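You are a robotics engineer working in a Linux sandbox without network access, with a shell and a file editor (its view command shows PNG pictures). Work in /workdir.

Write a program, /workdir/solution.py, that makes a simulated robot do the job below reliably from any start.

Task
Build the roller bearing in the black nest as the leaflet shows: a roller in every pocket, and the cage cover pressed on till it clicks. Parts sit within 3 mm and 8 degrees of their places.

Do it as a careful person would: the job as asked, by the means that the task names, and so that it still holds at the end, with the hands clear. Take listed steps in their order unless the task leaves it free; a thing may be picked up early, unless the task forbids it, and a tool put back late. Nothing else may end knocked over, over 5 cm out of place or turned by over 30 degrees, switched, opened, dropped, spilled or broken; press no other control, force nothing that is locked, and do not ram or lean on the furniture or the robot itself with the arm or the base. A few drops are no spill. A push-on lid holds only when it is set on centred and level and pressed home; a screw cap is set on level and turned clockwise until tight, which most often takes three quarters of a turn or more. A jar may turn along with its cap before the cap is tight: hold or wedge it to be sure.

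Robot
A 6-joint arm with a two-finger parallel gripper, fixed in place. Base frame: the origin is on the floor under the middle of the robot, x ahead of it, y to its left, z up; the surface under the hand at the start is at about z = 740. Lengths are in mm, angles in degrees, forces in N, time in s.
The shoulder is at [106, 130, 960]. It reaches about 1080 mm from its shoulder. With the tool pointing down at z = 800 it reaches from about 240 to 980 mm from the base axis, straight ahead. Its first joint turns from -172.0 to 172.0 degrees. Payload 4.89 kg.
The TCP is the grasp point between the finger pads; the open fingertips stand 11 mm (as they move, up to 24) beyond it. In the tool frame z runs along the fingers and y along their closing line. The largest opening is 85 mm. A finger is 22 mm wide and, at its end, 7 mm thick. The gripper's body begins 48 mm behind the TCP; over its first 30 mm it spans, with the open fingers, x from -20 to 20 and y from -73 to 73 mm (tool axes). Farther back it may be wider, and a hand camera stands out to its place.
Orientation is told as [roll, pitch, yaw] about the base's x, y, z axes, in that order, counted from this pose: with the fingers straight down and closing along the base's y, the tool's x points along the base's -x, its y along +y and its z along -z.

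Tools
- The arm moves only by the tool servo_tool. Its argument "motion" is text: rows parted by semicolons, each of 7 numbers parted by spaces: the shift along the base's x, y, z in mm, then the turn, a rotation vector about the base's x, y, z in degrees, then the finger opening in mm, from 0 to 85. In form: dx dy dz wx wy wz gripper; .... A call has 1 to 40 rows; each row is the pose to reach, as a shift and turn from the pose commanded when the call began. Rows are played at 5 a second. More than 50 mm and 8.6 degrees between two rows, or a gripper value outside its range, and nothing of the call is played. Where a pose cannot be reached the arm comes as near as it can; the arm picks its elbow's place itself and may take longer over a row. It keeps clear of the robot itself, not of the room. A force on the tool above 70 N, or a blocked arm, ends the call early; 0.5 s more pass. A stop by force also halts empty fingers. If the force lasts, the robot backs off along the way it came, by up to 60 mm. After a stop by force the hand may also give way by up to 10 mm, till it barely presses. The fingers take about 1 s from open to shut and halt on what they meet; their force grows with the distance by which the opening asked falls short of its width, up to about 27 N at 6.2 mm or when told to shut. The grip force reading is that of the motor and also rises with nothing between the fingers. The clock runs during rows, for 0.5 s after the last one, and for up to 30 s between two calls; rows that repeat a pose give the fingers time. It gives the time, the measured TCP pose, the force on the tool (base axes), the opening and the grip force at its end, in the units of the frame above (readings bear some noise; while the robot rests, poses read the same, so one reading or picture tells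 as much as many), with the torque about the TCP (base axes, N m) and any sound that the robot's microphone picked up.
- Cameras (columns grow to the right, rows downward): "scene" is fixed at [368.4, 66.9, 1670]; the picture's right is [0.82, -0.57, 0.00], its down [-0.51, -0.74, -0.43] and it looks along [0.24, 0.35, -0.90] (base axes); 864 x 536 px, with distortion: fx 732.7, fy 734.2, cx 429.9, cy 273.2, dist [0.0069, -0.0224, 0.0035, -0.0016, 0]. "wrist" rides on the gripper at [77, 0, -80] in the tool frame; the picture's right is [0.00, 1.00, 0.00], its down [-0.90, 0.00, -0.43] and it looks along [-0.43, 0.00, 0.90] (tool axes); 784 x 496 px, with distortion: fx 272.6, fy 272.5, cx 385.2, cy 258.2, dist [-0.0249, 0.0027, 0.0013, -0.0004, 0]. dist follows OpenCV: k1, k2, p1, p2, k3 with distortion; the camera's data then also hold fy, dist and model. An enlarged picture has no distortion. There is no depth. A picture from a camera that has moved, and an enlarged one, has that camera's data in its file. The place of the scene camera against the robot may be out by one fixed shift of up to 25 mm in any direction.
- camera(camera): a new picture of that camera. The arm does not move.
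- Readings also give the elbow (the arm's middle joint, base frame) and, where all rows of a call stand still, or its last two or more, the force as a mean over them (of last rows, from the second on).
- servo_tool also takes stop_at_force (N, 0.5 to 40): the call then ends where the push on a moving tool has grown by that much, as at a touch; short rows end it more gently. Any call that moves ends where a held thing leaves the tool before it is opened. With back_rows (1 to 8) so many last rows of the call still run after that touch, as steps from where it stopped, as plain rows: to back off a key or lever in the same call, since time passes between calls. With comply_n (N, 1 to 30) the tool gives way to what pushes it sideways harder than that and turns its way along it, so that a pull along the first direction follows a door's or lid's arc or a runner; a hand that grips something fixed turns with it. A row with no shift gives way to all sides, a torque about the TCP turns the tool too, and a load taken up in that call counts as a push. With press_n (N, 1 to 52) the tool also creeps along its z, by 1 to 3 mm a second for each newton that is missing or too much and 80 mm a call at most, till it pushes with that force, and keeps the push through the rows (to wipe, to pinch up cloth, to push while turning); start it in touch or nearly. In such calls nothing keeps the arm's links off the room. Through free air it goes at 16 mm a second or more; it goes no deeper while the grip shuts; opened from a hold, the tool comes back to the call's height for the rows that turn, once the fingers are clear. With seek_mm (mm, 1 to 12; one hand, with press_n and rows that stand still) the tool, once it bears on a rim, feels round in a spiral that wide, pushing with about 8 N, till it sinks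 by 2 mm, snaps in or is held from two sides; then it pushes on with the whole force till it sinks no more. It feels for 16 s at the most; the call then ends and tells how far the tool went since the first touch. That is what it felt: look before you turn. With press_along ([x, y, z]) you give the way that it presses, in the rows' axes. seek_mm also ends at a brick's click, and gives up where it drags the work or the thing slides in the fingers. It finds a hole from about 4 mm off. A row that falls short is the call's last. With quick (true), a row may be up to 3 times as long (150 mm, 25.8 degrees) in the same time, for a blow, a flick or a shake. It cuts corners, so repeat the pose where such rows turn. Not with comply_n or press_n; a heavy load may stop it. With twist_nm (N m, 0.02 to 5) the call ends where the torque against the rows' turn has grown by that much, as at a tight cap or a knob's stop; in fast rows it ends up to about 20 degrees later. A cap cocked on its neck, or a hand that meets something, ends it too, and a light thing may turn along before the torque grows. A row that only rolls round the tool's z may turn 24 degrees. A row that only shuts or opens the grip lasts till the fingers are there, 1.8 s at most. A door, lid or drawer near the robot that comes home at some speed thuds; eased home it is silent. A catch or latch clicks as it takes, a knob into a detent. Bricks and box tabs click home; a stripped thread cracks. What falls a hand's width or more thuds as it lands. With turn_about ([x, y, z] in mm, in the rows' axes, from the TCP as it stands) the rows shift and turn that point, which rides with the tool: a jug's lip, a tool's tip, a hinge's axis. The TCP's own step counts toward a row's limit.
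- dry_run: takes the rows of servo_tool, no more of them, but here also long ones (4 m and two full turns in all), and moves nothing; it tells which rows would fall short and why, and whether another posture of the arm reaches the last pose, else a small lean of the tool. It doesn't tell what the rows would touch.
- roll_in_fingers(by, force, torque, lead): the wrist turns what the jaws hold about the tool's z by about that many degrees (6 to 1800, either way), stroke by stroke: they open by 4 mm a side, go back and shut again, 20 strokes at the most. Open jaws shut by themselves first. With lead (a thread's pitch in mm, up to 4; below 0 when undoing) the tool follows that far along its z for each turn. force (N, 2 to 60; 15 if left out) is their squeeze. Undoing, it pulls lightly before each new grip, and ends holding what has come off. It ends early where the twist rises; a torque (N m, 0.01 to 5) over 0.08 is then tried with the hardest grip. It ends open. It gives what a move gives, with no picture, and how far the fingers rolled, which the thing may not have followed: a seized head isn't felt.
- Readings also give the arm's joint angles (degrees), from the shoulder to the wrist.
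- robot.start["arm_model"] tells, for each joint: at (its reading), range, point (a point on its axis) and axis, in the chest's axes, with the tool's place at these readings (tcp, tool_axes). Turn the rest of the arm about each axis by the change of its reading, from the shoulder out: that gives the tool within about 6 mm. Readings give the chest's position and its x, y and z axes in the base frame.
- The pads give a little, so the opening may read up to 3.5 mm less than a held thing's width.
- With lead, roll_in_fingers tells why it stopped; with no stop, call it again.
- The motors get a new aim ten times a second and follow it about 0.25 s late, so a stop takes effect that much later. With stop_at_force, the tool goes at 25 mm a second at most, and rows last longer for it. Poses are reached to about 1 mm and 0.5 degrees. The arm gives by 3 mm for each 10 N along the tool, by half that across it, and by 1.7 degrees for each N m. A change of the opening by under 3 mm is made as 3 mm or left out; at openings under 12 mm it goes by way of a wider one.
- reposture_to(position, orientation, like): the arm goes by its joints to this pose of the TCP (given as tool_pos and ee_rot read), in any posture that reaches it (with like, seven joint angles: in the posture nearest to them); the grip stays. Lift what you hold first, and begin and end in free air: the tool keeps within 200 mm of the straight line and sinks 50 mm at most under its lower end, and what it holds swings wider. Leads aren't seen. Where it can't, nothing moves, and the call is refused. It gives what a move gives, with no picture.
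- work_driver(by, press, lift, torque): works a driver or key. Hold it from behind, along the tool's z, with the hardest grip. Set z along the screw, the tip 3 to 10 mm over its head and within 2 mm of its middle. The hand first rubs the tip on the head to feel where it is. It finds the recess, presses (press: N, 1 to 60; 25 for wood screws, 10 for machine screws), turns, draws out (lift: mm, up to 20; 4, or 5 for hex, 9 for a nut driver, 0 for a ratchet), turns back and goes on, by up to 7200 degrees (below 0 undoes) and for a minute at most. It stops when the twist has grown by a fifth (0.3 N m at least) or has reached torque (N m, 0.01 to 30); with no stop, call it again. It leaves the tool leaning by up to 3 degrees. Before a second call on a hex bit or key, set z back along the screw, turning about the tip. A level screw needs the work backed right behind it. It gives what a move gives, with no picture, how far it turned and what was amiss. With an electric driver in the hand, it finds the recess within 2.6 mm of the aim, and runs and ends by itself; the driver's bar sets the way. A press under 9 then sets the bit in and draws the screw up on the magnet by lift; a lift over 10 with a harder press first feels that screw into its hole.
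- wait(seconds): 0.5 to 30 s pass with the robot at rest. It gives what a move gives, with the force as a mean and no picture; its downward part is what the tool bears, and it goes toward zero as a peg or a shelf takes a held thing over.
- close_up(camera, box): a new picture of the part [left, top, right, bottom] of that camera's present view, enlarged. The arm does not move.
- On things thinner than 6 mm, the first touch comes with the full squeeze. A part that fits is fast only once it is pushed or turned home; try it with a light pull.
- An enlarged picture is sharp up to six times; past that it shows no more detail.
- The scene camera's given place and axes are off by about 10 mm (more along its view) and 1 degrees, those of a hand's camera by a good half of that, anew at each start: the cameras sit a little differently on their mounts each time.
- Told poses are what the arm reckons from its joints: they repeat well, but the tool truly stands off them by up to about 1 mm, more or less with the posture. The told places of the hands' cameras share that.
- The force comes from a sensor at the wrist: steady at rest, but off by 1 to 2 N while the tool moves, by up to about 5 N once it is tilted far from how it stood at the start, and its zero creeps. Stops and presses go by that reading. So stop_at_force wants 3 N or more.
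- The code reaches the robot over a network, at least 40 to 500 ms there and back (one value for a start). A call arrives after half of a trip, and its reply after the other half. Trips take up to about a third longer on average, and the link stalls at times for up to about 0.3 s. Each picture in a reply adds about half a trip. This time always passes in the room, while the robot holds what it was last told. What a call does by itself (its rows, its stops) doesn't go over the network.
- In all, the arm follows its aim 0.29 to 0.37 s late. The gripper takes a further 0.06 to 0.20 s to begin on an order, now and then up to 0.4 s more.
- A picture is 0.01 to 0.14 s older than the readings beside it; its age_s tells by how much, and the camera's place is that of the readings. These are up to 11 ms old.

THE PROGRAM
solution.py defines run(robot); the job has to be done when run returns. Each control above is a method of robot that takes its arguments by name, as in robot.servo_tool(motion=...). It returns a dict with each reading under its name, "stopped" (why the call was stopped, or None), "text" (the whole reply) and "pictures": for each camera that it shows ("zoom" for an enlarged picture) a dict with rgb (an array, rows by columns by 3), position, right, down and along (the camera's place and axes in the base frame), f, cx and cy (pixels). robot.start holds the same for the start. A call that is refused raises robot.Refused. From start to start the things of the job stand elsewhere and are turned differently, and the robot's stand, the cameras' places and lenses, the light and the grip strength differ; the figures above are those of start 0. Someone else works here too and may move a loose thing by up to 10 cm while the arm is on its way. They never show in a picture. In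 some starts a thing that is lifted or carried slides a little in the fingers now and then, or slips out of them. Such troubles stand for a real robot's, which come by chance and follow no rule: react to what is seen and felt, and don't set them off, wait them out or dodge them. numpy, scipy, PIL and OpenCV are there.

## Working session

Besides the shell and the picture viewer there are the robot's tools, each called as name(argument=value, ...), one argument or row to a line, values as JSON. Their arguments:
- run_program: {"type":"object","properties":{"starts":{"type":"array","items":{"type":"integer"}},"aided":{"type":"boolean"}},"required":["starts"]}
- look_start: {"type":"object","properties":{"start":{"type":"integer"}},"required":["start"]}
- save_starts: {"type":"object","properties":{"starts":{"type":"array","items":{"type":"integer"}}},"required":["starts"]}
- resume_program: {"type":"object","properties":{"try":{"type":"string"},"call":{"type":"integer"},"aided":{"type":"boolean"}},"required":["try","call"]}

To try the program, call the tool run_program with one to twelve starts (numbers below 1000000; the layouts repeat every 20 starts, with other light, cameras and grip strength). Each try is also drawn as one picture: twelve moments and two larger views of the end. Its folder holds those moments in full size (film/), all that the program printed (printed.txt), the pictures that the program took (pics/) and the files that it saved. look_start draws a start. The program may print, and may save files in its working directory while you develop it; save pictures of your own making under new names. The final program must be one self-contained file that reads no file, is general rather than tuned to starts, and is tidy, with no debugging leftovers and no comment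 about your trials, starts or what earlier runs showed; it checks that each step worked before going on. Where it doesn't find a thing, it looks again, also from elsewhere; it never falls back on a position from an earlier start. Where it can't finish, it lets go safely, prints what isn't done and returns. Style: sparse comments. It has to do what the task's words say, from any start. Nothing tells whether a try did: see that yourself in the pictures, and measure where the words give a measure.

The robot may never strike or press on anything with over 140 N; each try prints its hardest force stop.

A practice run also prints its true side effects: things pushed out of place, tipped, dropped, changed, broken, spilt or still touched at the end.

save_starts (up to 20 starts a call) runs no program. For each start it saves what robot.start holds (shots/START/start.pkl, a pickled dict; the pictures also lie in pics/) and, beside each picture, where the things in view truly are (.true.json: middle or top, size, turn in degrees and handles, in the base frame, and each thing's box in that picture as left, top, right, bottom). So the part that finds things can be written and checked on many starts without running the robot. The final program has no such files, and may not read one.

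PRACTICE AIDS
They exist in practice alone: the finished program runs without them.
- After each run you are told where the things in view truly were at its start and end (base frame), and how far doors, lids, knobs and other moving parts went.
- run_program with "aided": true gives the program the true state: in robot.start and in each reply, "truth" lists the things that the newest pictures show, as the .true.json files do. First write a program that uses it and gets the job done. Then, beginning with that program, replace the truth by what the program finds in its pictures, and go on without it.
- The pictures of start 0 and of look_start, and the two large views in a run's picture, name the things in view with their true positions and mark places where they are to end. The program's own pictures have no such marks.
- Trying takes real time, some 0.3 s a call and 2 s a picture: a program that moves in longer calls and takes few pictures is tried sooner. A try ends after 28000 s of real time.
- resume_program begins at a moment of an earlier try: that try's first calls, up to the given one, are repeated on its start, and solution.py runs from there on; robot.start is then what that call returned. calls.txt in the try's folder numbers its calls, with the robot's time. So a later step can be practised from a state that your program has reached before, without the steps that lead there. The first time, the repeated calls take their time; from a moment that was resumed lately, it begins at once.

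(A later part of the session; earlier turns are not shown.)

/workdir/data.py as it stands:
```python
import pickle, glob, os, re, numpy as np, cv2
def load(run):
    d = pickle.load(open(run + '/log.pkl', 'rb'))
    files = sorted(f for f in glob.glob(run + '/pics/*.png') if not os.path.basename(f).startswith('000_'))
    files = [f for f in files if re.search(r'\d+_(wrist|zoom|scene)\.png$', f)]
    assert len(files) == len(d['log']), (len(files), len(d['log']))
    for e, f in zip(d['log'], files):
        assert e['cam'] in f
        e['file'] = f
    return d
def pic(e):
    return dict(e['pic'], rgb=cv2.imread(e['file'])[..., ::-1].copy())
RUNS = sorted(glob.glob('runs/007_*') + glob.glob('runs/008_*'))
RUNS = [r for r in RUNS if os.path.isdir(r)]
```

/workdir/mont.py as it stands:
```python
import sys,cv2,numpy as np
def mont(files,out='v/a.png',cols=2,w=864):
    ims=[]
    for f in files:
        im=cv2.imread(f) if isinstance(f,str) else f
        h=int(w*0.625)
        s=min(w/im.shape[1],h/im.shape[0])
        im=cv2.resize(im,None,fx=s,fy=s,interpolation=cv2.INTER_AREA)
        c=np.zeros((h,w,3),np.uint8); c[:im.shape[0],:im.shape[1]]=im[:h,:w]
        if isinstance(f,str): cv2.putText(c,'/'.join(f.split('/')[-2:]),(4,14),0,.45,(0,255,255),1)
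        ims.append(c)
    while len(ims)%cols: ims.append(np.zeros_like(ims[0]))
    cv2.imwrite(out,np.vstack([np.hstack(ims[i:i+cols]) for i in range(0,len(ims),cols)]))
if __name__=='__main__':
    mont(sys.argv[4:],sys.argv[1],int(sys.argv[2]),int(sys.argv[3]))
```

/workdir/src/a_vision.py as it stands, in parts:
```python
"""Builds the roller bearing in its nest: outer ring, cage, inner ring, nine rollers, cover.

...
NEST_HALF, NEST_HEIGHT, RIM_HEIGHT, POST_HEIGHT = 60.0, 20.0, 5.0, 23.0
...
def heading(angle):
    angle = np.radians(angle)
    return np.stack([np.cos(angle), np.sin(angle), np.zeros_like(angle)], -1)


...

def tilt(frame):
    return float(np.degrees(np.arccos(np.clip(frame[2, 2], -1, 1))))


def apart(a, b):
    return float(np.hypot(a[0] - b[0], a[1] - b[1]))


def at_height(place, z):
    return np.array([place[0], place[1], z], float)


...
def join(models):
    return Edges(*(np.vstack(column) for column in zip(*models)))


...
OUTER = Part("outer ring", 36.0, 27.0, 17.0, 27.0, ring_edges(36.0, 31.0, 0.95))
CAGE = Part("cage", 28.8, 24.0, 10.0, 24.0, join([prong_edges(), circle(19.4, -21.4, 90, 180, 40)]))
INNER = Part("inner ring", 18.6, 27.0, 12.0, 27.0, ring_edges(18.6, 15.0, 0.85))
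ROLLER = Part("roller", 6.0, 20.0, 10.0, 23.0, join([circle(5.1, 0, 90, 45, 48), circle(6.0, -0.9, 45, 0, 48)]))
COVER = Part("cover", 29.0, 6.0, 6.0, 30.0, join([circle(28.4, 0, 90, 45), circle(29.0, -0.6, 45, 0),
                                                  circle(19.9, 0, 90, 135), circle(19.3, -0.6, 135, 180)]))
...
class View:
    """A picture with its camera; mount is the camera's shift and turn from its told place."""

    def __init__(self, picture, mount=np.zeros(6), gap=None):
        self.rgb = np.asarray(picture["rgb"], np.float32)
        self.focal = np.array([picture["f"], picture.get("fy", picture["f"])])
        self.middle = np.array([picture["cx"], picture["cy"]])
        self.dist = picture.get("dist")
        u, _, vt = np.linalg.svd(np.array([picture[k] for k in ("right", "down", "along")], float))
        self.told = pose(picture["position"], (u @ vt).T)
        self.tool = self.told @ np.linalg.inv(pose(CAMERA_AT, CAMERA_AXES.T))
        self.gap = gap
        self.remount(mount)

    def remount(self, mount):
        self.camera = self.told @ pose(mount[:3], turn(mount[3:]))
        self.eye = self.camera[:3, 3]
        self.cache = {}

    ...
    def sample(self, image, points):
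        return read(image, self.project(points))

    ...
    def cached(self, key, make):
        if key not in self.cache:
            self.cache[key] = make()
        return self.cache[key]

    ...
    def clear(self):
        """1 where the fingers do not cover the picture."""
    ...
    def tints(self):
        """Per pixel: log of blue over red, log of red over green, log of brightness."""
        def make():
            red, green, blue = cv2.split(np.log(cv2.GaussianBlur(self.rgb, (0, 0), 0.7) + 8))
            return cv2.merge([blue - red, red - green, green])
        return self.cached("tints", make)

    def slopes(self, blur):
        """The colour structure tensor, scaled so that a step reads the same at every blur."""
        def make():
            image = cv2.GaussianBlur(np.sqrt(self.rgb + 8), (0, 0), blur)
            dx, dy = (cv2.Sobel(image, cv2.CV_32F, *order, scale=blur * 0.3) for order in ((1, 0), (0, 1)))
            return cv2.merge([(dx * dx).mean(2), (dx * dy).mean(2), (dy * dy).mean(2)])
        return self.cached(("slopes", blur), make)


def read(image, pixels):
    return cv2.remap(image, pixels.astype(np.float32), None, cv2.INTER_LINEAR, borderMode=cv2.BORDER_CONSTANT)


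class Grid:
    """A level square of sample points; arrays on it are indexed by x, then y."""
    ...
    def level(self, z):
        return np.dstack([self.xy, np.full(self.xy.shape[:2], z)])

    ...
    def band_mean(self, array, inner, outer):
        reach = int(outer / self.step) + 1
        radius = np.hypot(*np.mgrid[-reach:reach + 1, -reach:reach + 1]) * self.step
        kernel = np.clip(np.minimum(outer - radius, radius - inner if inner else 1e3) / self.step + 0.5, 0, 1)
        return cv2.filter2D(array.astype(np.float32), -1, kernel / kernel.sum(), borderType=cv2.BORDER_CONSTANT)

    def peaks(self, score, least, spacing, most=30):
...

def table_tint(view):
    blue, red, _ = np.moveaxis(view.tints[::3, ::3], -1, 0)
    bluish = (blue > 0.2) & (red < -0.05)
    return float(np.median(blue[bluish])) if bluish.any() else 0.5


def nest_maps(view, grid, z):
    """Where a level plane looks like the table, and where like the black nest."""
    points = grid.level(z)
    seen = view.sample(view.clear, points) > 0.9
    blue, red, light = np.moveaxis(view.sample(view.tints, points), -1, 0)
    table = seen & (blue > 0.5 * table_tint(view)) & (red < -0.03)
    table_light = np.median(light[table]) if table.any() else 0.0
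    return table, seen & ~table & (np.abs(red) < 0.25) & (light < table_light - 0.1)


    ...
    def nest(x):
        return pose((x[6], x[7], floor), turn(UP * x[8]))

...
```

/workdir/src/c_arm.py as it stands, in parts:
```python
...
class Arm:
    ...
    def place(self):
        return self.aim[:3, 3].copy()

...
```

View /workdir/v/a.png

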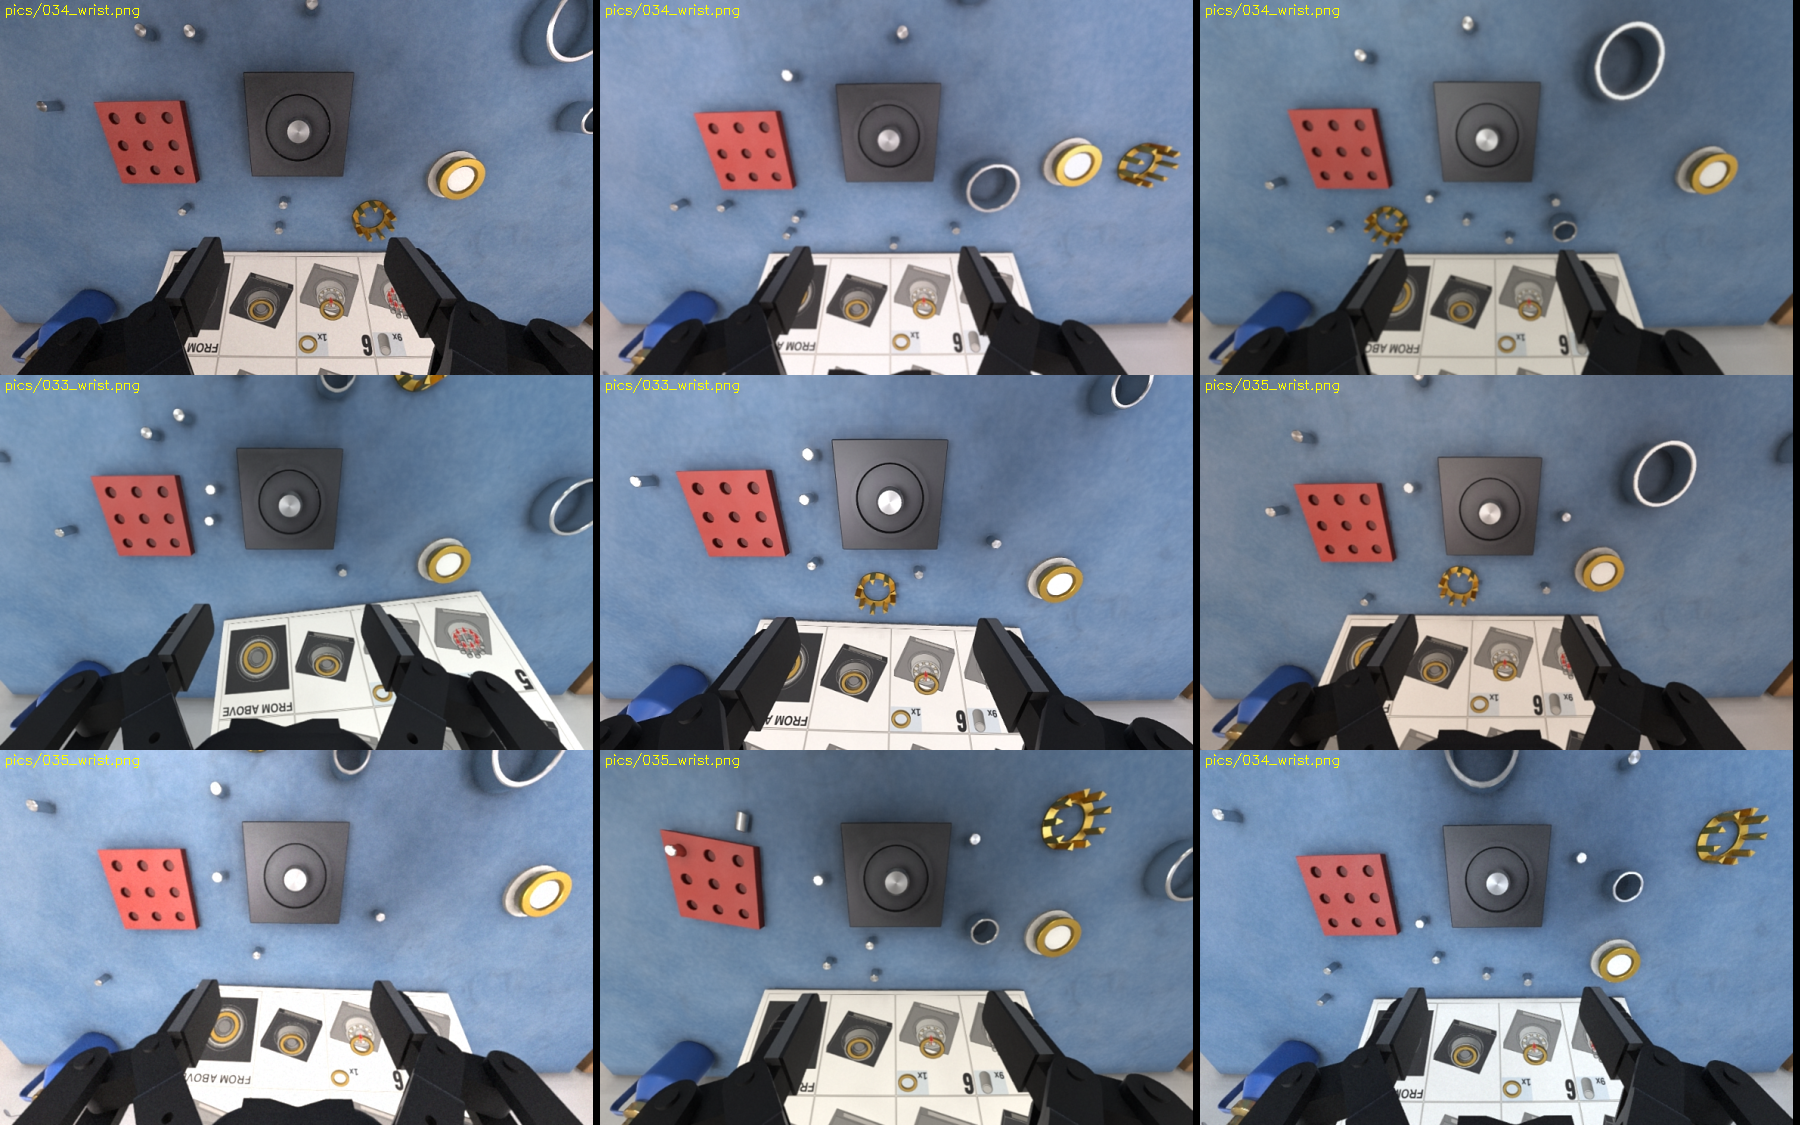

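View /workdir/v/b.png

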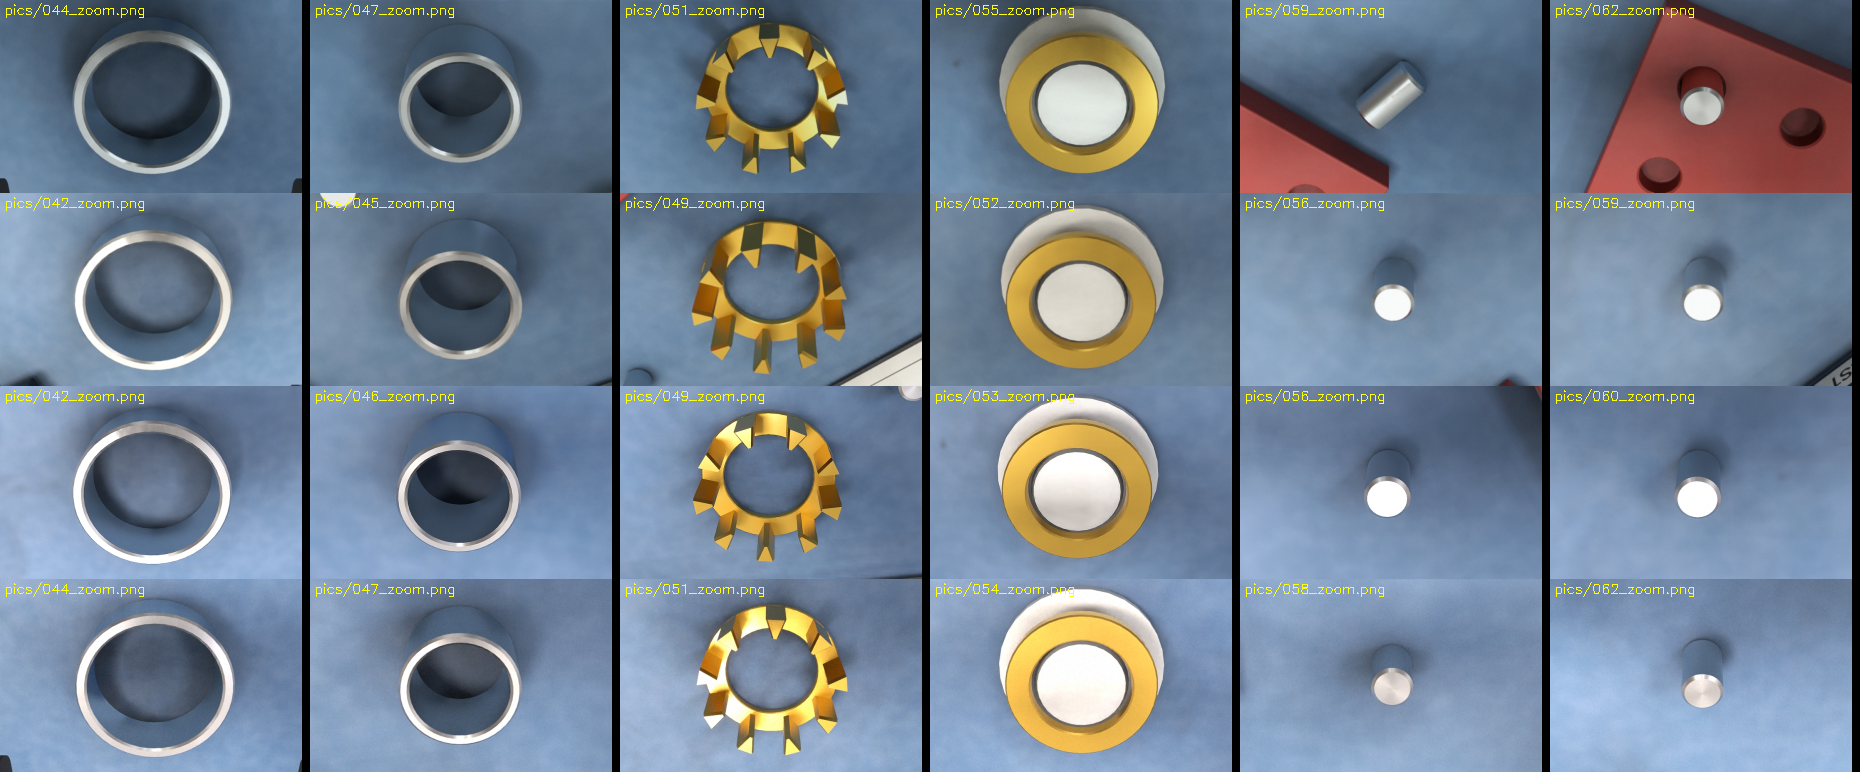

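```bash
cd /workdir && cat > t6.py <<'EOF'
exec(open('src/a_vision.py').read())
from data import *
np.set_printoptions(precision=2,suppress=True,linewidth=200)
for r in RUNS:
    d=load(r); N=d['nest'][:3,3]
    vs=[View(pic(e),d['mount'],e['gap']) for e in d['log'] if e['tag']=='survey']
    acc={k:[] for k in ('table','roller','outer','cover','white','nest','cage')}
    for v in vs:
        b,rd,l=np.moveaxis(v.tints[::3,::3],-1,0); m=(b>0.2)&(rd<-0.05); acc['table']+=list(v.tints[::3,::3][m][::20])
        def add(k,pts):
            pts=np.array(pts,float)[None]; ok=v.sample(v.clear,pts)[0]>0.9
            ok&=np.linalg.norm(pts[0,:,:2]-v.eye[:2],axis=1)<260
            acc[k]+=list(v.sample(v.tints,pts)[0][ok])
        ring=heading(np.arange(0,360,20.))
        add('nest',N+50*ring)
        for t in d['T']:
            c=at_height(t['centre'],t['foot_top_z'][1])
            if t['name']=='steel roller' and not t['tilt']: add('roller',[c])
            if t['name']=='outer ring': add('outer',c+33.5*ring)
            if t['name']=='brass cage cover': add('cover',c+25*ring); add('white',[c])
            if t['name']=='brass cage': add('cage',at_height(c,743)+24*ring)
    T=np.median(acc['table'],0)
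    print(r[-7:],'table',T,'p2',np.percentile(acc['table'],2,0)-T,'p98',np.percentile(acc['table'],98,0)-T)
    print('    ',' '.join('%s %s'%(k,np.median(np.array(acc[k])-T,0)) for k in acc if k!='table'), 'roller p95',np.percentile(np.array(acc['roller'])-T,95,0))
EOF
python3 t6.py
```

```text
_start1 table [ 0.42 -0.23  4.84] p2 [-0.13 -0.05 -0.82] p98 [0.08 0.08 0.17]
     roller [-0.39  0.2   0.56] outer [-0.34  0.18  0.35] cover [-1.32  0.4   0.15] white [-0.41  0.2   0.67] nest [-0.35  0.2  -0.57] cage [-1.28  0.38  0.13] roller p95 [-0.35  0.21  0.68]
start25 table [ 0.34 -0.15  4.79] p2 [-0.07 -0.05 -0.56] p98 [0.08 0.04 0.26]
     roller [-0.4   0.19  0.34] outer [-0.35  0.17  0.59] cover [-1.34  0.4   0.19] white [-0.4   0.18  0.74] nest [-0.35  0.19 -0.5 ] cage [-1.41  0.44 -0.31] roller p95 [-0.35  0.22  0.73]
start42 table [ 0.33 -0.14  5.14] p2 [-0.06 -0.05 -0.53] p98 [0.07 0.04 0.14]
     roller [-0.37  0.18  0.31] outer [-0.32  0.15  0.28] cover [-1.19  0.33  0.23] white [-0.33  0.14  0.43] nest [-0.32  0.18 -0.59] cage [-1.34  0.41 -0.11] roller p95 [-0.33  0.19  0.44]
start46 table [ 0.35 -0.18  4.83] p2 [-0.07 -0.04 -0.56] p98 [0.07 0.04 0.18]
     roller [-0.39  0.19  0.45] outer [-0.34  0.17  0.57] cover [-1.36  0.4   0.11] white [-0.41  0.2   0.6 ] nest [-0.34  0.19 -0.54] cage [-1.39  0.43 -0.33] roller p95 [-0.34  0.2   0.7 ]
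start48 table [ 0.42 -0.22  4.96] p2 [-0.1  -0.05 -0.68] p98 [0.08 0.06 0.13]
     roller [-0.42  0.22  0.39] outer [-0.35  0.19  0.28] cover [-1.34  0.4   0.15] white [-0.43  0.22  0.61] nest [-0.35  0.2  -0.61] cage [-1.24  0.39 -0.08] roller p95 [-0.37  0.22  0.61]
start52 table [ 0.38 -0.18  4.96] p2 [-0.08 -0.05 -0.63] p98 [0.08 0.05 0.15]
     roller [-0.38  0.18  0.57] outer [-0.38  0.2   0.24] cover [-1.37  0.4   0.13] white [-0.38  0.18  0.61] nest [-0.34  0.19 -0.48] cage [-1.42  0.44 -0.19] roller p95 [-0.37  0.2   0.61]
start55 table [ 0.28 -0.13  4.84] p2 [-0.07 -0.04 -0.47] p98 [0.08 0.04 0.16]
     roller [-0.35  0.19  0.43] outer [-0.32  0.16  0.55] cover [-1.32  0.39  0.22] white [-0.39  0.19  0.58] nest [-0.34  0.19 -0.52] cage [-1.46  0.45 -0.27] roller p95 [-0.32  0.21  0.68]
start57 table [ 0.35 -0.16  5.11] p2 [-0.08 -0.05 -0.57] p98 [0.08 0.05 0.17]
     roller [-0.35  0.16  0.45] outer [-0.34  0.16  0.45] cover [-1.3   0.39  0.19] white [-0.34  0.16  0.45] nest [-0.34  0.19 -0.47] cage [-0.75  0.25  0.18] roller p95 [-0.34  0.2   0.46]
start61 table [ 0.36 -0.19  4.83] p2 [-0.08 -0.05 -0.57] p98 [0.09 0.04 0.2 ]
     roller [-0.39  0.19  0.59] outer [-0.33  0.17  0.37] cover [-1.38  0.41  0.18] white [-0.42  0.2   0.67] nest [-0.35  0.19 -0.58] cage [-1.32  0.4   0.08] roller p95 [-0.32  0.21  0.74]
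start79 table [ 0.46 -0.23  4.94] p2 [-0.22 -0.05 -1.22] p98 [0.09 0.13 0.15]
     roller [-0.4   0.2   0.37] outer [-0.38  0.19  0.52] cover [-1.36  0.4   0.12] white [-0.43  0.21  0.61] nest [-0.33  0.19 -0.55] cage [-1.47  0.44 -0.05] roller p95 [-0.38  0.22  0.63]
```

```bash
cd /workdir && python3 - <<'EOF'
s=open('src/a_vision.py').read()
s=s.replace('''    """A picture with its camera; mount is the camera's shift and turn from its told place."""

    def __init__(self, picture, mount=np.zeros(6), gap=None):''','''    """A picture with its camera; mount is the camera's shift and turn from its told place."""

    def __init__(self, picture, mount=np.zeros(6), gap=None, table=None):''')
s=s.replace('''        self.gap = gap
        self.remount(mount)
''','''        self.gap = gap
        self.remount(mount)
        self.table = self.table_tint() if table is None else table
''')
s=s.replace('''    def slopes(self, blur):''','''    def table_tint(self):
        tints = self.tints[::3, ::3][self.clear[::3, ::3] > 0]
        bluish = tints[(tints[:, 0] > 0.15) & (tints[:, 1] < -0.05)]
        return np.median(bluish if len(bluish) else tints, 0)

    @property
    def materials(self):
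        """Per pixel, from 0 to 1: anything but the blue table, steel or white, brass, red."""
        def make():
            blue, red, light = cv2.split(self.tints - self.table)
            thing, coloured = ramp(red - blue, 0.17, 0.42), ramp(red - blue, 0.8, 1.1)
            reddish = ramp(red + 0.5 * blue, 0.0, 0.2)
            steel = thing * (1 - coloured) * ramp(light, -0.45, -0.15)
            return cv2.merge([v.astype(np.float32) for v in (thing, steel, coloured * (1 - reddish), coloured * reddish)])
        return self.cached("materials", make)

    def slopes(self, blur):''')
s=s.replace('''def tilt(frame):''','''def ramp(value, low, high):
    return np.clip((value - low) / (high - low), 0, 1)


def tilt(frame):''')
s=s.replace('''def table_tint(view):
    blue, red, _ = np.moveaxis(view.tints[::3, ::3], -1, 0)
    bluish = (blue > 0.2) & (red < -0.05)
    return float(np.median(blue[bluish])) if bluish.any() else 0.5


''','')
s=s.replace("0.5 * table_tint(view)","0.5 * view.table[0]")
open('src/a_vision.py','w').write(s)
EOF
cat > t7.py <<'EOF'
exec(open('src/a_vision.py').read())
from data import *
from mont import mont
import time
def fused(views, grid, z):
    points=grid.level(z); tot=0; wt=1e-6
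    for v in views:
        sight=v.eye-points
        w=(v.sample(v.clear,points)>0.99)*(sight[...,2]/np.linalg.norm(sight,axis=-1))**6
        tot=tot+w[...,None]*v.sample(v.materials,points); wt=wt+w
    return tot/wt[...,None], wt
ims=[]
for r in [RUNS[0],RUNS[5],RUNS[4],RUNS[9]]:
    d=load(r); N=d['nest'][:3,3]
    es=[e for e in d['log'] if e['tag']=='survey']
    tb=View(pic(es[0]),d['mount'],85).table
    vs=[View(pic(e),d['mount'],e['gap'],tb) for e in es]
    g=Grid(N,520,1.5); t=time.time()
    m,w=fused(vs,g,761); print(time.time()-t)
    im=np.dstack([m[...,1]+0.25*m[...,0],m[...,1]+m[...,2]+0.25*m[...,0],m[...,1]+m[...,2]+m[...,3]+0.25*m[...,0]])
    im[w<0.02]=(0.3,0,0)
    ims.append((np.clip(im,0,1)*255).astype(np.uint8)[::-1,::-1].copy())
cv2.imwrite('v/a.png',np.vstack([np.hstack(ims[:2]),np.hstack(ims[2:])]))
EOF
python3 t7.py
```

```text
0.5131466388702393
0.4091908931732178
0.39493680000305176
0.3887643814086914
```

View /workdir/v/a.png

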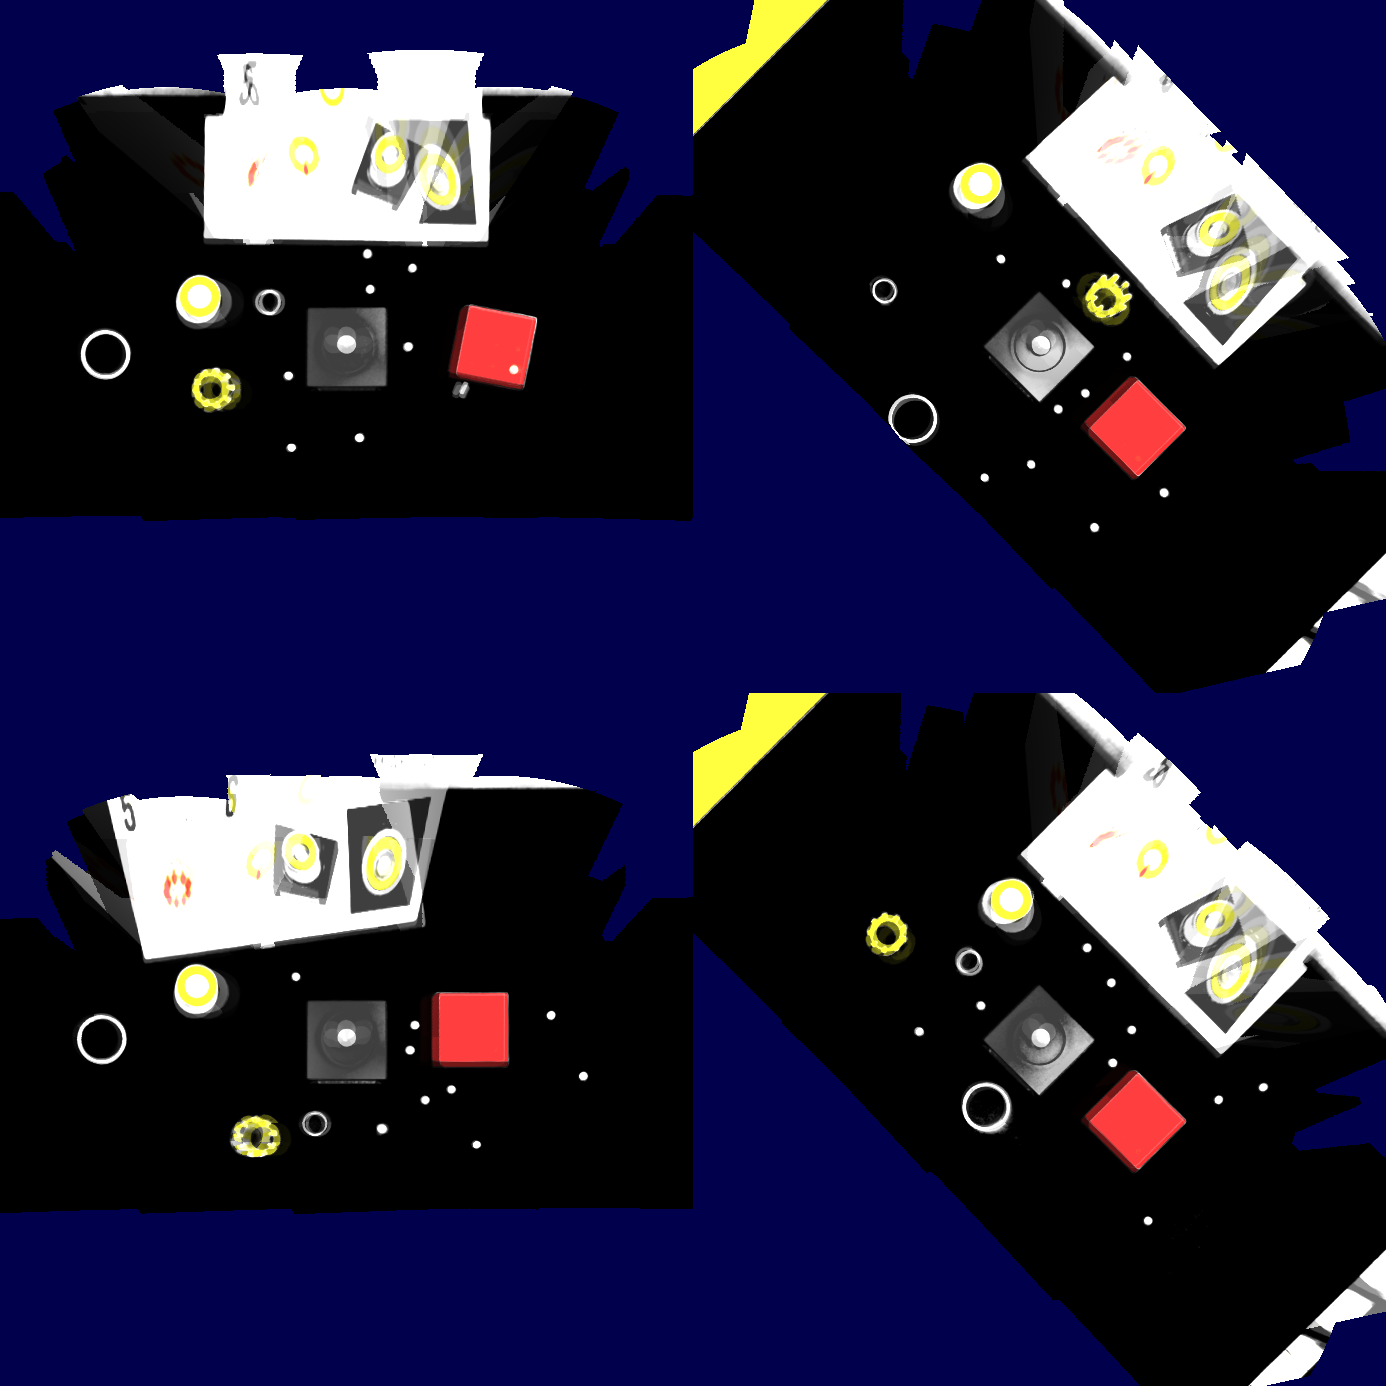

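```bash
cd /workdir && ls runs/004_start4/*.png | head -40 && python3 mont.py v/a.png 4 470 $(ls runs/004_start4/*_held.png | head -20 | sed -n '1p;2p;3p;4p;5p;13p') $(ls runs/004_start4/*_done.png | sed -n '1p;2p;3p;4p;7p;13p')
```

```text
runs/004_start4/cage_done.png
runs/004_start4/cage_held.png
runs/004_start4/cover_done.png
runs/004_start4/cover_held.png
runs/004_start4/film.png
runs/004_start4/inner_done.png
runs/004_start4/inner_held.png
runs/004_start4/m0.png
runs/004_start4/m1.png
runs/004_start4/m10.png
runs/004_start4/m11.png
runs/004_start4/m12.png
runs/004_start4/m14.png
runs/004_start4/m16.png
runs/004_start4/m2.png
runs/004_start4/m3.png
runs/004_start4/m4.png
runs/004_start4/m5.png
runs/004_start4/m6.png
runs/004_start4/m7.png
runs/004_start4/m8.png
runs/004_start4/m9.png
runs/004_start4/outer_done.png
runs/004_start4/outer_held.png
runs/004_start4/r0_done.png
runs/004_start4/r0_held.png
runs/004_start4/r1_done.png
runs/004_start4/r1_held.png
runs/004_start4/r2_done.png
runs/004_start4/r2_held.png
runs/004_start4/r3_done.png
runs/004_start4/r3_held.png
runs/004_start4/r4_done.png
runs/004_start4/r4_held.png
runs/004_start4/r5_done.png
runs/004_start4/r5_held.png
runs/004_start4/r6_done.png
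runs/004_start4/r6_held.png
runs/004_start4/r7_done.png
runs/004_start4/r7_held.png
```

View /workdir/v/a.png

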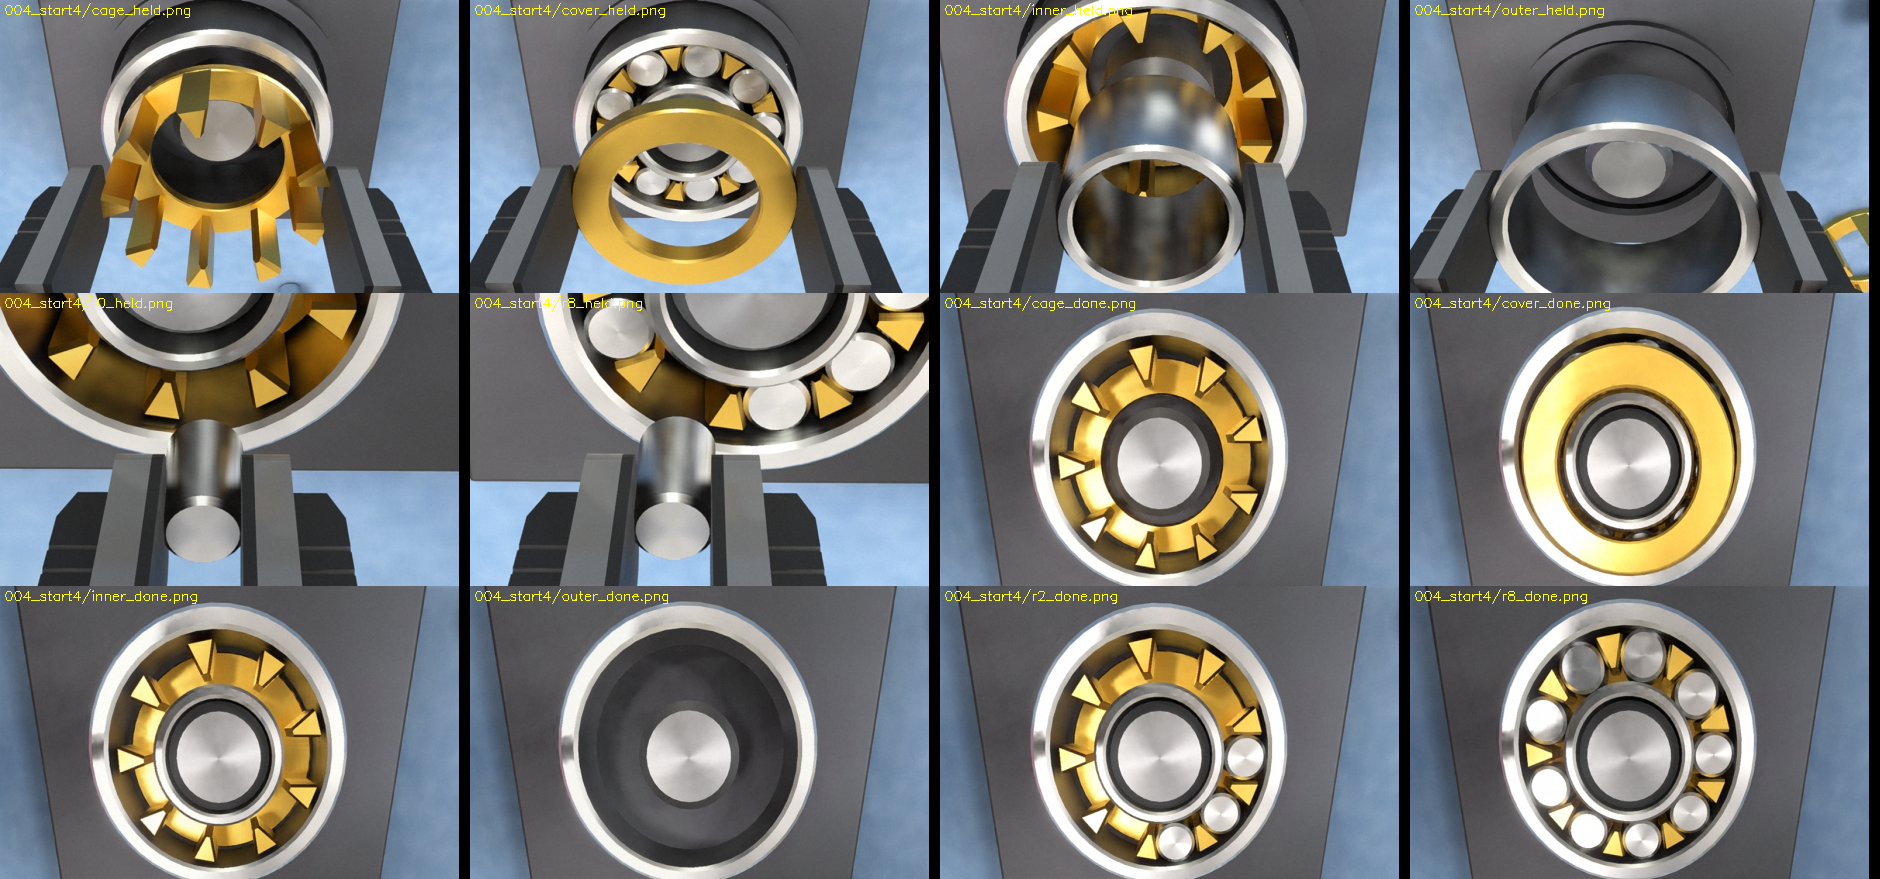

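```bash
cd /workdir && python3 - <<'EOF'
s=open('src/a_vision.py').read()
s=s.replace('''            thing, coloured = ramp(red - blue, 0.17, 0.42), ramp(red - blue, 0.8, 1.1)
            reddish = ramp(red + 0.5 * blue, 0.0, 0.2)
            steel = thing * (1 - coloured) * ramp(light, -0.45, -0.15)
            return cv2.merge([v.astype(np.float32) for v in (thing, steel, coloured * (1 - reddish), coloured * reddish)])
''','''            warm, coloured = ramp(red - blue, 0.17, 0.42), ramp(red - blue, 0.8, 1.1)
            reddish = ramp(red + 0.5 * blue, 0.0, 0.2)
            steel = warm * (1 - coloured) * ramp(light, -0.45, -0.15)
            thing = warm + ramp(blue - red, 0.35, 0.55)
            return np.dstack([thing, steel, coloured * (1 - reddish), coloured * reddish]).astype(np.float32)
''')
open('src/a_vision.py','w').write(s)
EOF
cat > src/b_chart.py <<'EOF'


# ---------------------------------------------------------------- the table

Layer = namedtuple("Layer", "thing steel brass red")


class Chart:
    """The table seen from above, pieced together from wrist pictures at three heights."""

    LEVELS = (7.0, 21.0, 27.0)

    def __init__(self, nest):
        self.nest = nest
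        self.table = nest[2, 3] - NEST_HEIGHT
        self.grid = Grid(nest[:3, 3], 570, 1.5)
        self.sums = np.zeros((len(self.LEVELS), *self.grid.xy.shape[:2], 4), np.float32)
        self.weights = np.zeros((*self.sums.shape[:-1], 1), np.float32)

    def add(self, view, replace=True):
        for sums, weights, level in zip(self.sums, self.weights, self.LEVELS):
            points = self.grid.level(self.table + level)
            steepness = (view.eye[2] - self.table - level) / np.linalg.norm(view.eye - points, axis=-1)
            weight = ((view.sample(view.clear, points) > 0.99) * steepness ** 6)[..., None]
            keep = 1 - replace * ramp(weight, 0.05, 0.15)
            sums[:] = keep * sums + weight * view.sample(view.materials, points)
            weights[:] = keep * weights + weight
        self.update()

    def erase(self, place, radius):
        self.sums[:, np.linalg.norm(self.grid.xy - place[:2], axis=-1) < radius] = 0
        self.update()

    def update(self):
        seen = self.weights > 0.02
        maps = seen * self.sums / (self.weights + 1e-6)
        self.low, self.middle, self.high = (Layer(*np.moveaxis(layer, -1, 0)) for layer in maps)
        self.unseen = ~seen[1, ..., 0]
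        self.from_nest = np.abs((self.grid.xy - self.nest[:2, 3]) @ self.nest[:2, :2]).max(-1) - NEST_HALF
        self.holder = self.grid.band_mean(self.middle.red, 0, 12) > 0.55
        bulky = (self.low.thing > 0.5) & (self.low.red < 0.5) & (self.from_nest > 25)
        bulky = self.spread(~self.spread(self.grid.band_mean(bulky, 0, 6) < 0.4, 48), 48)
        self.tall = self.spread(bulky, 25) & (self.low.thing > 0.5) & (self.from_nest > 25)

    def spread(self, mask, by):
        return cv2.distanceTransform((~mask).astype(np.uint8), cv2.DIST_L2, 5) * self.grid.step <= by

    def marks(self, part):
        """How much each cell looks like the middle of that part."""
        mean = self.grid.band_mean
        if part is ROLLER:
            spots = [mean(layer.steel, 0, 5) - mean(layer.steel, 9, 13) for layer in (self.low, self.middle, self.high)]
            score = np.where(mean(self.high.red, 8, 14) > 0.4, spots[2], np.maximum(spots[1], 0.8 * spots[0]))
            return score * (mean(self.middle.brass, 0, 14) < 0.15)
        if part in (OUTER, INNER):
            bore, steel = np.linalg.norm(part.edges.point[:, :2], axis=1).min(), self.high.steel
            beside = np.maximum(mean(steel, bore - 8, bore - 3), mean(steel, part.radius + 3, part.radius + 7))
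            return mean(steel, bore + 0.5, part.radius - 0.5) - beside
        low, raised = (mean(layer.brass, 20, 28) - mean(layer.brass, 0, 12) - mean(layer.brass, 36, 42)
                       for layer in (self.low, self.middle))
        on_pedestal = mean(self.middle.steel, 0, 16) > 0.6
        return np.where(on_pedestal, raised * (part is COVER), low)

    def find(self, part):
        """Places of loose parts of that kind, the likeliest first."""
        score = self.marks(part) * ~self.tall * (self.from_nest > -10)
        return self.grid.peaks(score, 0.3, 2 * part.radius + 2)
EOF
cat > t7.py <<'EOF'
exec(open('src/a_vision.py').read()+open('src/b_chart.py').read())
from data import *
import time
NAMES={'outer ring':OUTER,'inner ring':INNER,'brass cage':CAGE,'steel roller':ROLLER,'brass cage cover':COVER}
ims=[]
for r in RUNS:
    d=load(r); N=d['nest'][:3,3]
    es=[e for e in d['log'] if e['tag']=='survey']
    tb=View(pic(es[0]),d['mount'],85).table
    t=time.time(); c=Chart(d['nest'])
    for e in es: c.add(View(pic(e),d['mount'],e['gap'],tb),False)
    out=[]
    for n,p in NAMES.items():
        T=[t['centre'] for t in d['T'] if t['name']==n]
        f=c.find(p)
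        good=[(min(apart(q,t) for t in T),s) for q,s in f if min(apart(q,t) for t in T)<10]
        bad=[(((q-N[:2])).round().tolist(),round(s,2)) for q,s in f if min(apart(q,t) for t in T)>=10]
        out.append('%s %d/%d err %.1f min %.2f %s'%(p.name,len(good),len(T),max([g[0] for g in good]+[0]),min([g[1] for g in good]+[9]),(len(bad),bad[:2]) if bad else ''))
    print(r[-7:],round(time.time()-t,1),' | '.join(out))
    m=c.middle
    im=np.dstack([m.steel+.25*m.thing,m.steel+m.brass+.25*m.thing,m.steel+m.brass+m.red+.25*m.thing]); im[c.tall]*=(.3,1,.3); im[c.unseen]=(.3,0,0)
    ims.append(cv2.resize((np.clip(im,0,1)*255).astype(np.uint8)[::-1,::-1],(380,380),interpolation=cv2.INTER_AREA))
cv2.imwrite('v/a.png',np.vstack([np.hstack(ims[:5]),np.hstack(ims[5:])]))
EOF
sed -i 's/if part in (OUTER, INNER):/if part is OUTER or part is INNER:/' src/b_chart.py; python3 t7.py
```

```text
_start1 2.5 outer ring 1/1 err 2.5 min 0.96 (1, [([69.0, 220.0], 0.32)]) | inner ring 1/1 err 1.2 min 0.91  | cage 1/1 err 0.6 min 0.89 (1, [([87.0, 216.0], 0.46)]) | roller 9/9 err 2.7 min 0.63 (21, [([386.0, 342.0], 0.58), ([-33.0, 387.0], 0.55)]) | cover 1/1 err 1.3 min 1.00 (1, [([-63.0, 199.0], 0.89)])
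start25 2.5 outer ring 1/1 err 1.2 min 0.94 (1, [([54.0, 216.0], 0.32)]) | inner ring 1/1 err 2.3 min 0.88  | cage 1/1 err 3.1 min 0.83 (1, [([74.0, 218.0], 0.65)]) | roller 9/9 err 2.5 min 0.93 (21, [([375.0, 261.0], 0.71), ([402.0, 273.0], 0.59)]) | cover 1/1 err 1.4 min 1.00 (1, [([129.0, 114.0], 0.83)])
start42 2.4 outer ring 1/1 err 1.4 min 0.97  | inner ring 1/1 err 0.9 min 0.88  | cage 1/1 err 1.9 min 0.88 (1, [([51.0, 248.0], 0.36)]) | roller 9/9 err 2.5 min 0.92 (21, [([384.0, 406.0], 0.7), ([406.0, 432.0], 0.6)]) | cover 1/1 err 1.7 min 0.99 (1, [([39.0, 357.0], 0.88)])
start46 2.3 outer ring 1/1 err 1.4 min 0.96 (1, [([-303.0, 42.0], 0.32)]) | inner ring 1/1 err 1.2 min 0.87  | cage 1/1 err 1.6 min 0.85 (1, [([-308.0, 58.0], 0.54)]) | roller 9/9 err 2.1 min 0.94 (21, [([-422.0, 382.0], 0.58), ([-144.0, -45.0], 0.54)]) | cover 1/1 err 0.7 min 1.00 (1, [([156.0, 134.0], 0.85)])
start48 2.4 outer ring 1/1 err 1.5 min 0.97 (1, [([74.0, 224.0], 0.35)]) | inner ring 1/1 err 0.0 min 0.82  | cage 1/1 err 1.1 min 0.76 (1, [([93.0, 225.0], 0.58)]) | roller 9/9 err 2.0 min 0.95 (21, [([422.0, -196.0], 0.64), ([382.0, -310.0], 0.55)]) | cover 1/1 err 2.5 min 1.00 (1, [([-147.0, 135.0], 0.76)])
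start52 2.3 outer ring 1/1 err 1.2 min 0.87 (1, [([238.0, 93.0], 0.31)]) | inner ring 1/1 err 0.3 min 0.88  | cage 1/1 err 2.7 min 0.81 (1, [([252.0, 80.0], 0.66)]) | roller 9/9 err 3.0 min 0.94 (21, [([-390.0, -446.0], 0.68), ([-482.0, -354.0], 0.67)]) | cover 1/1 err 2.3 min 1.00 (1, [([76.0, -105.0], 0.81)])
start55 2.3 outer ring 1/1 err 1.5 min 0.95  | inner ring 1/1 err 1.5 min 0.87  | cage 1/1 err 3.1 min 0.84 (1, [([-159.0, 99.0], 0.38)]) | roller 9/9 err 2.1 min 0.93 (21, [([-186.0, 436.0], 0.62), ([-78.0, 438.0], 0.57)]) | cover 1/1 err 0.8 min 1.00 (1, [([48.0, 111.0], 0.84)])
start57 2.3 outer ring 1/1 err 0.5 min 0.95  | inner ring 1/1 err 0.6 min 0.86  | cage 0/1 err 0.0 min 9.00 (1, [([27.0, 326.0], 0.41)]) | roller 9/9 err 2.0 min 0.94 (21, [([382.0, 368.0], 0.74), ([386.0, -314.0], 0.66)]) | cover 1/1 err 1.2 min 0.98 
start61 2.2 outer ring 1/1 err 1.2 min 0.97  | inner ring 1/1 err 0.2 min 0.91  | cage 1/1 err 0.5 min 0.92 (1, [([87.0, 218.0], 0.55)]) | roller 9/9 err 1.8 min 0.65 (21, [([428.0, 233.0], 0.62), ([382.0, 390.0], 0.57)]) | cover 1/1 err 0.3 min 1.00 (1, [([-63.0, 198.0], 0.92)])
start79 2.2 outer ring 1/1 err 0.6 min 0.94  | inner ring 1/1 err 0.5 min 0.93  | cage 1/1 err 1.0 min 0.95 (1, [([218.0, 33.0], 0.53)]) | roller 9/9 err 1.6 min 0.94 (21, [([-303.0, -540.0], 0.66), ([-518.0, -324.0], 0.66)]) | cover 1/1 err 0.7 min 1.00 (1, [([159.0, 228.0], 0.95)])<string>:467: RuntimeWarning: overflow encountered in multiply
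```

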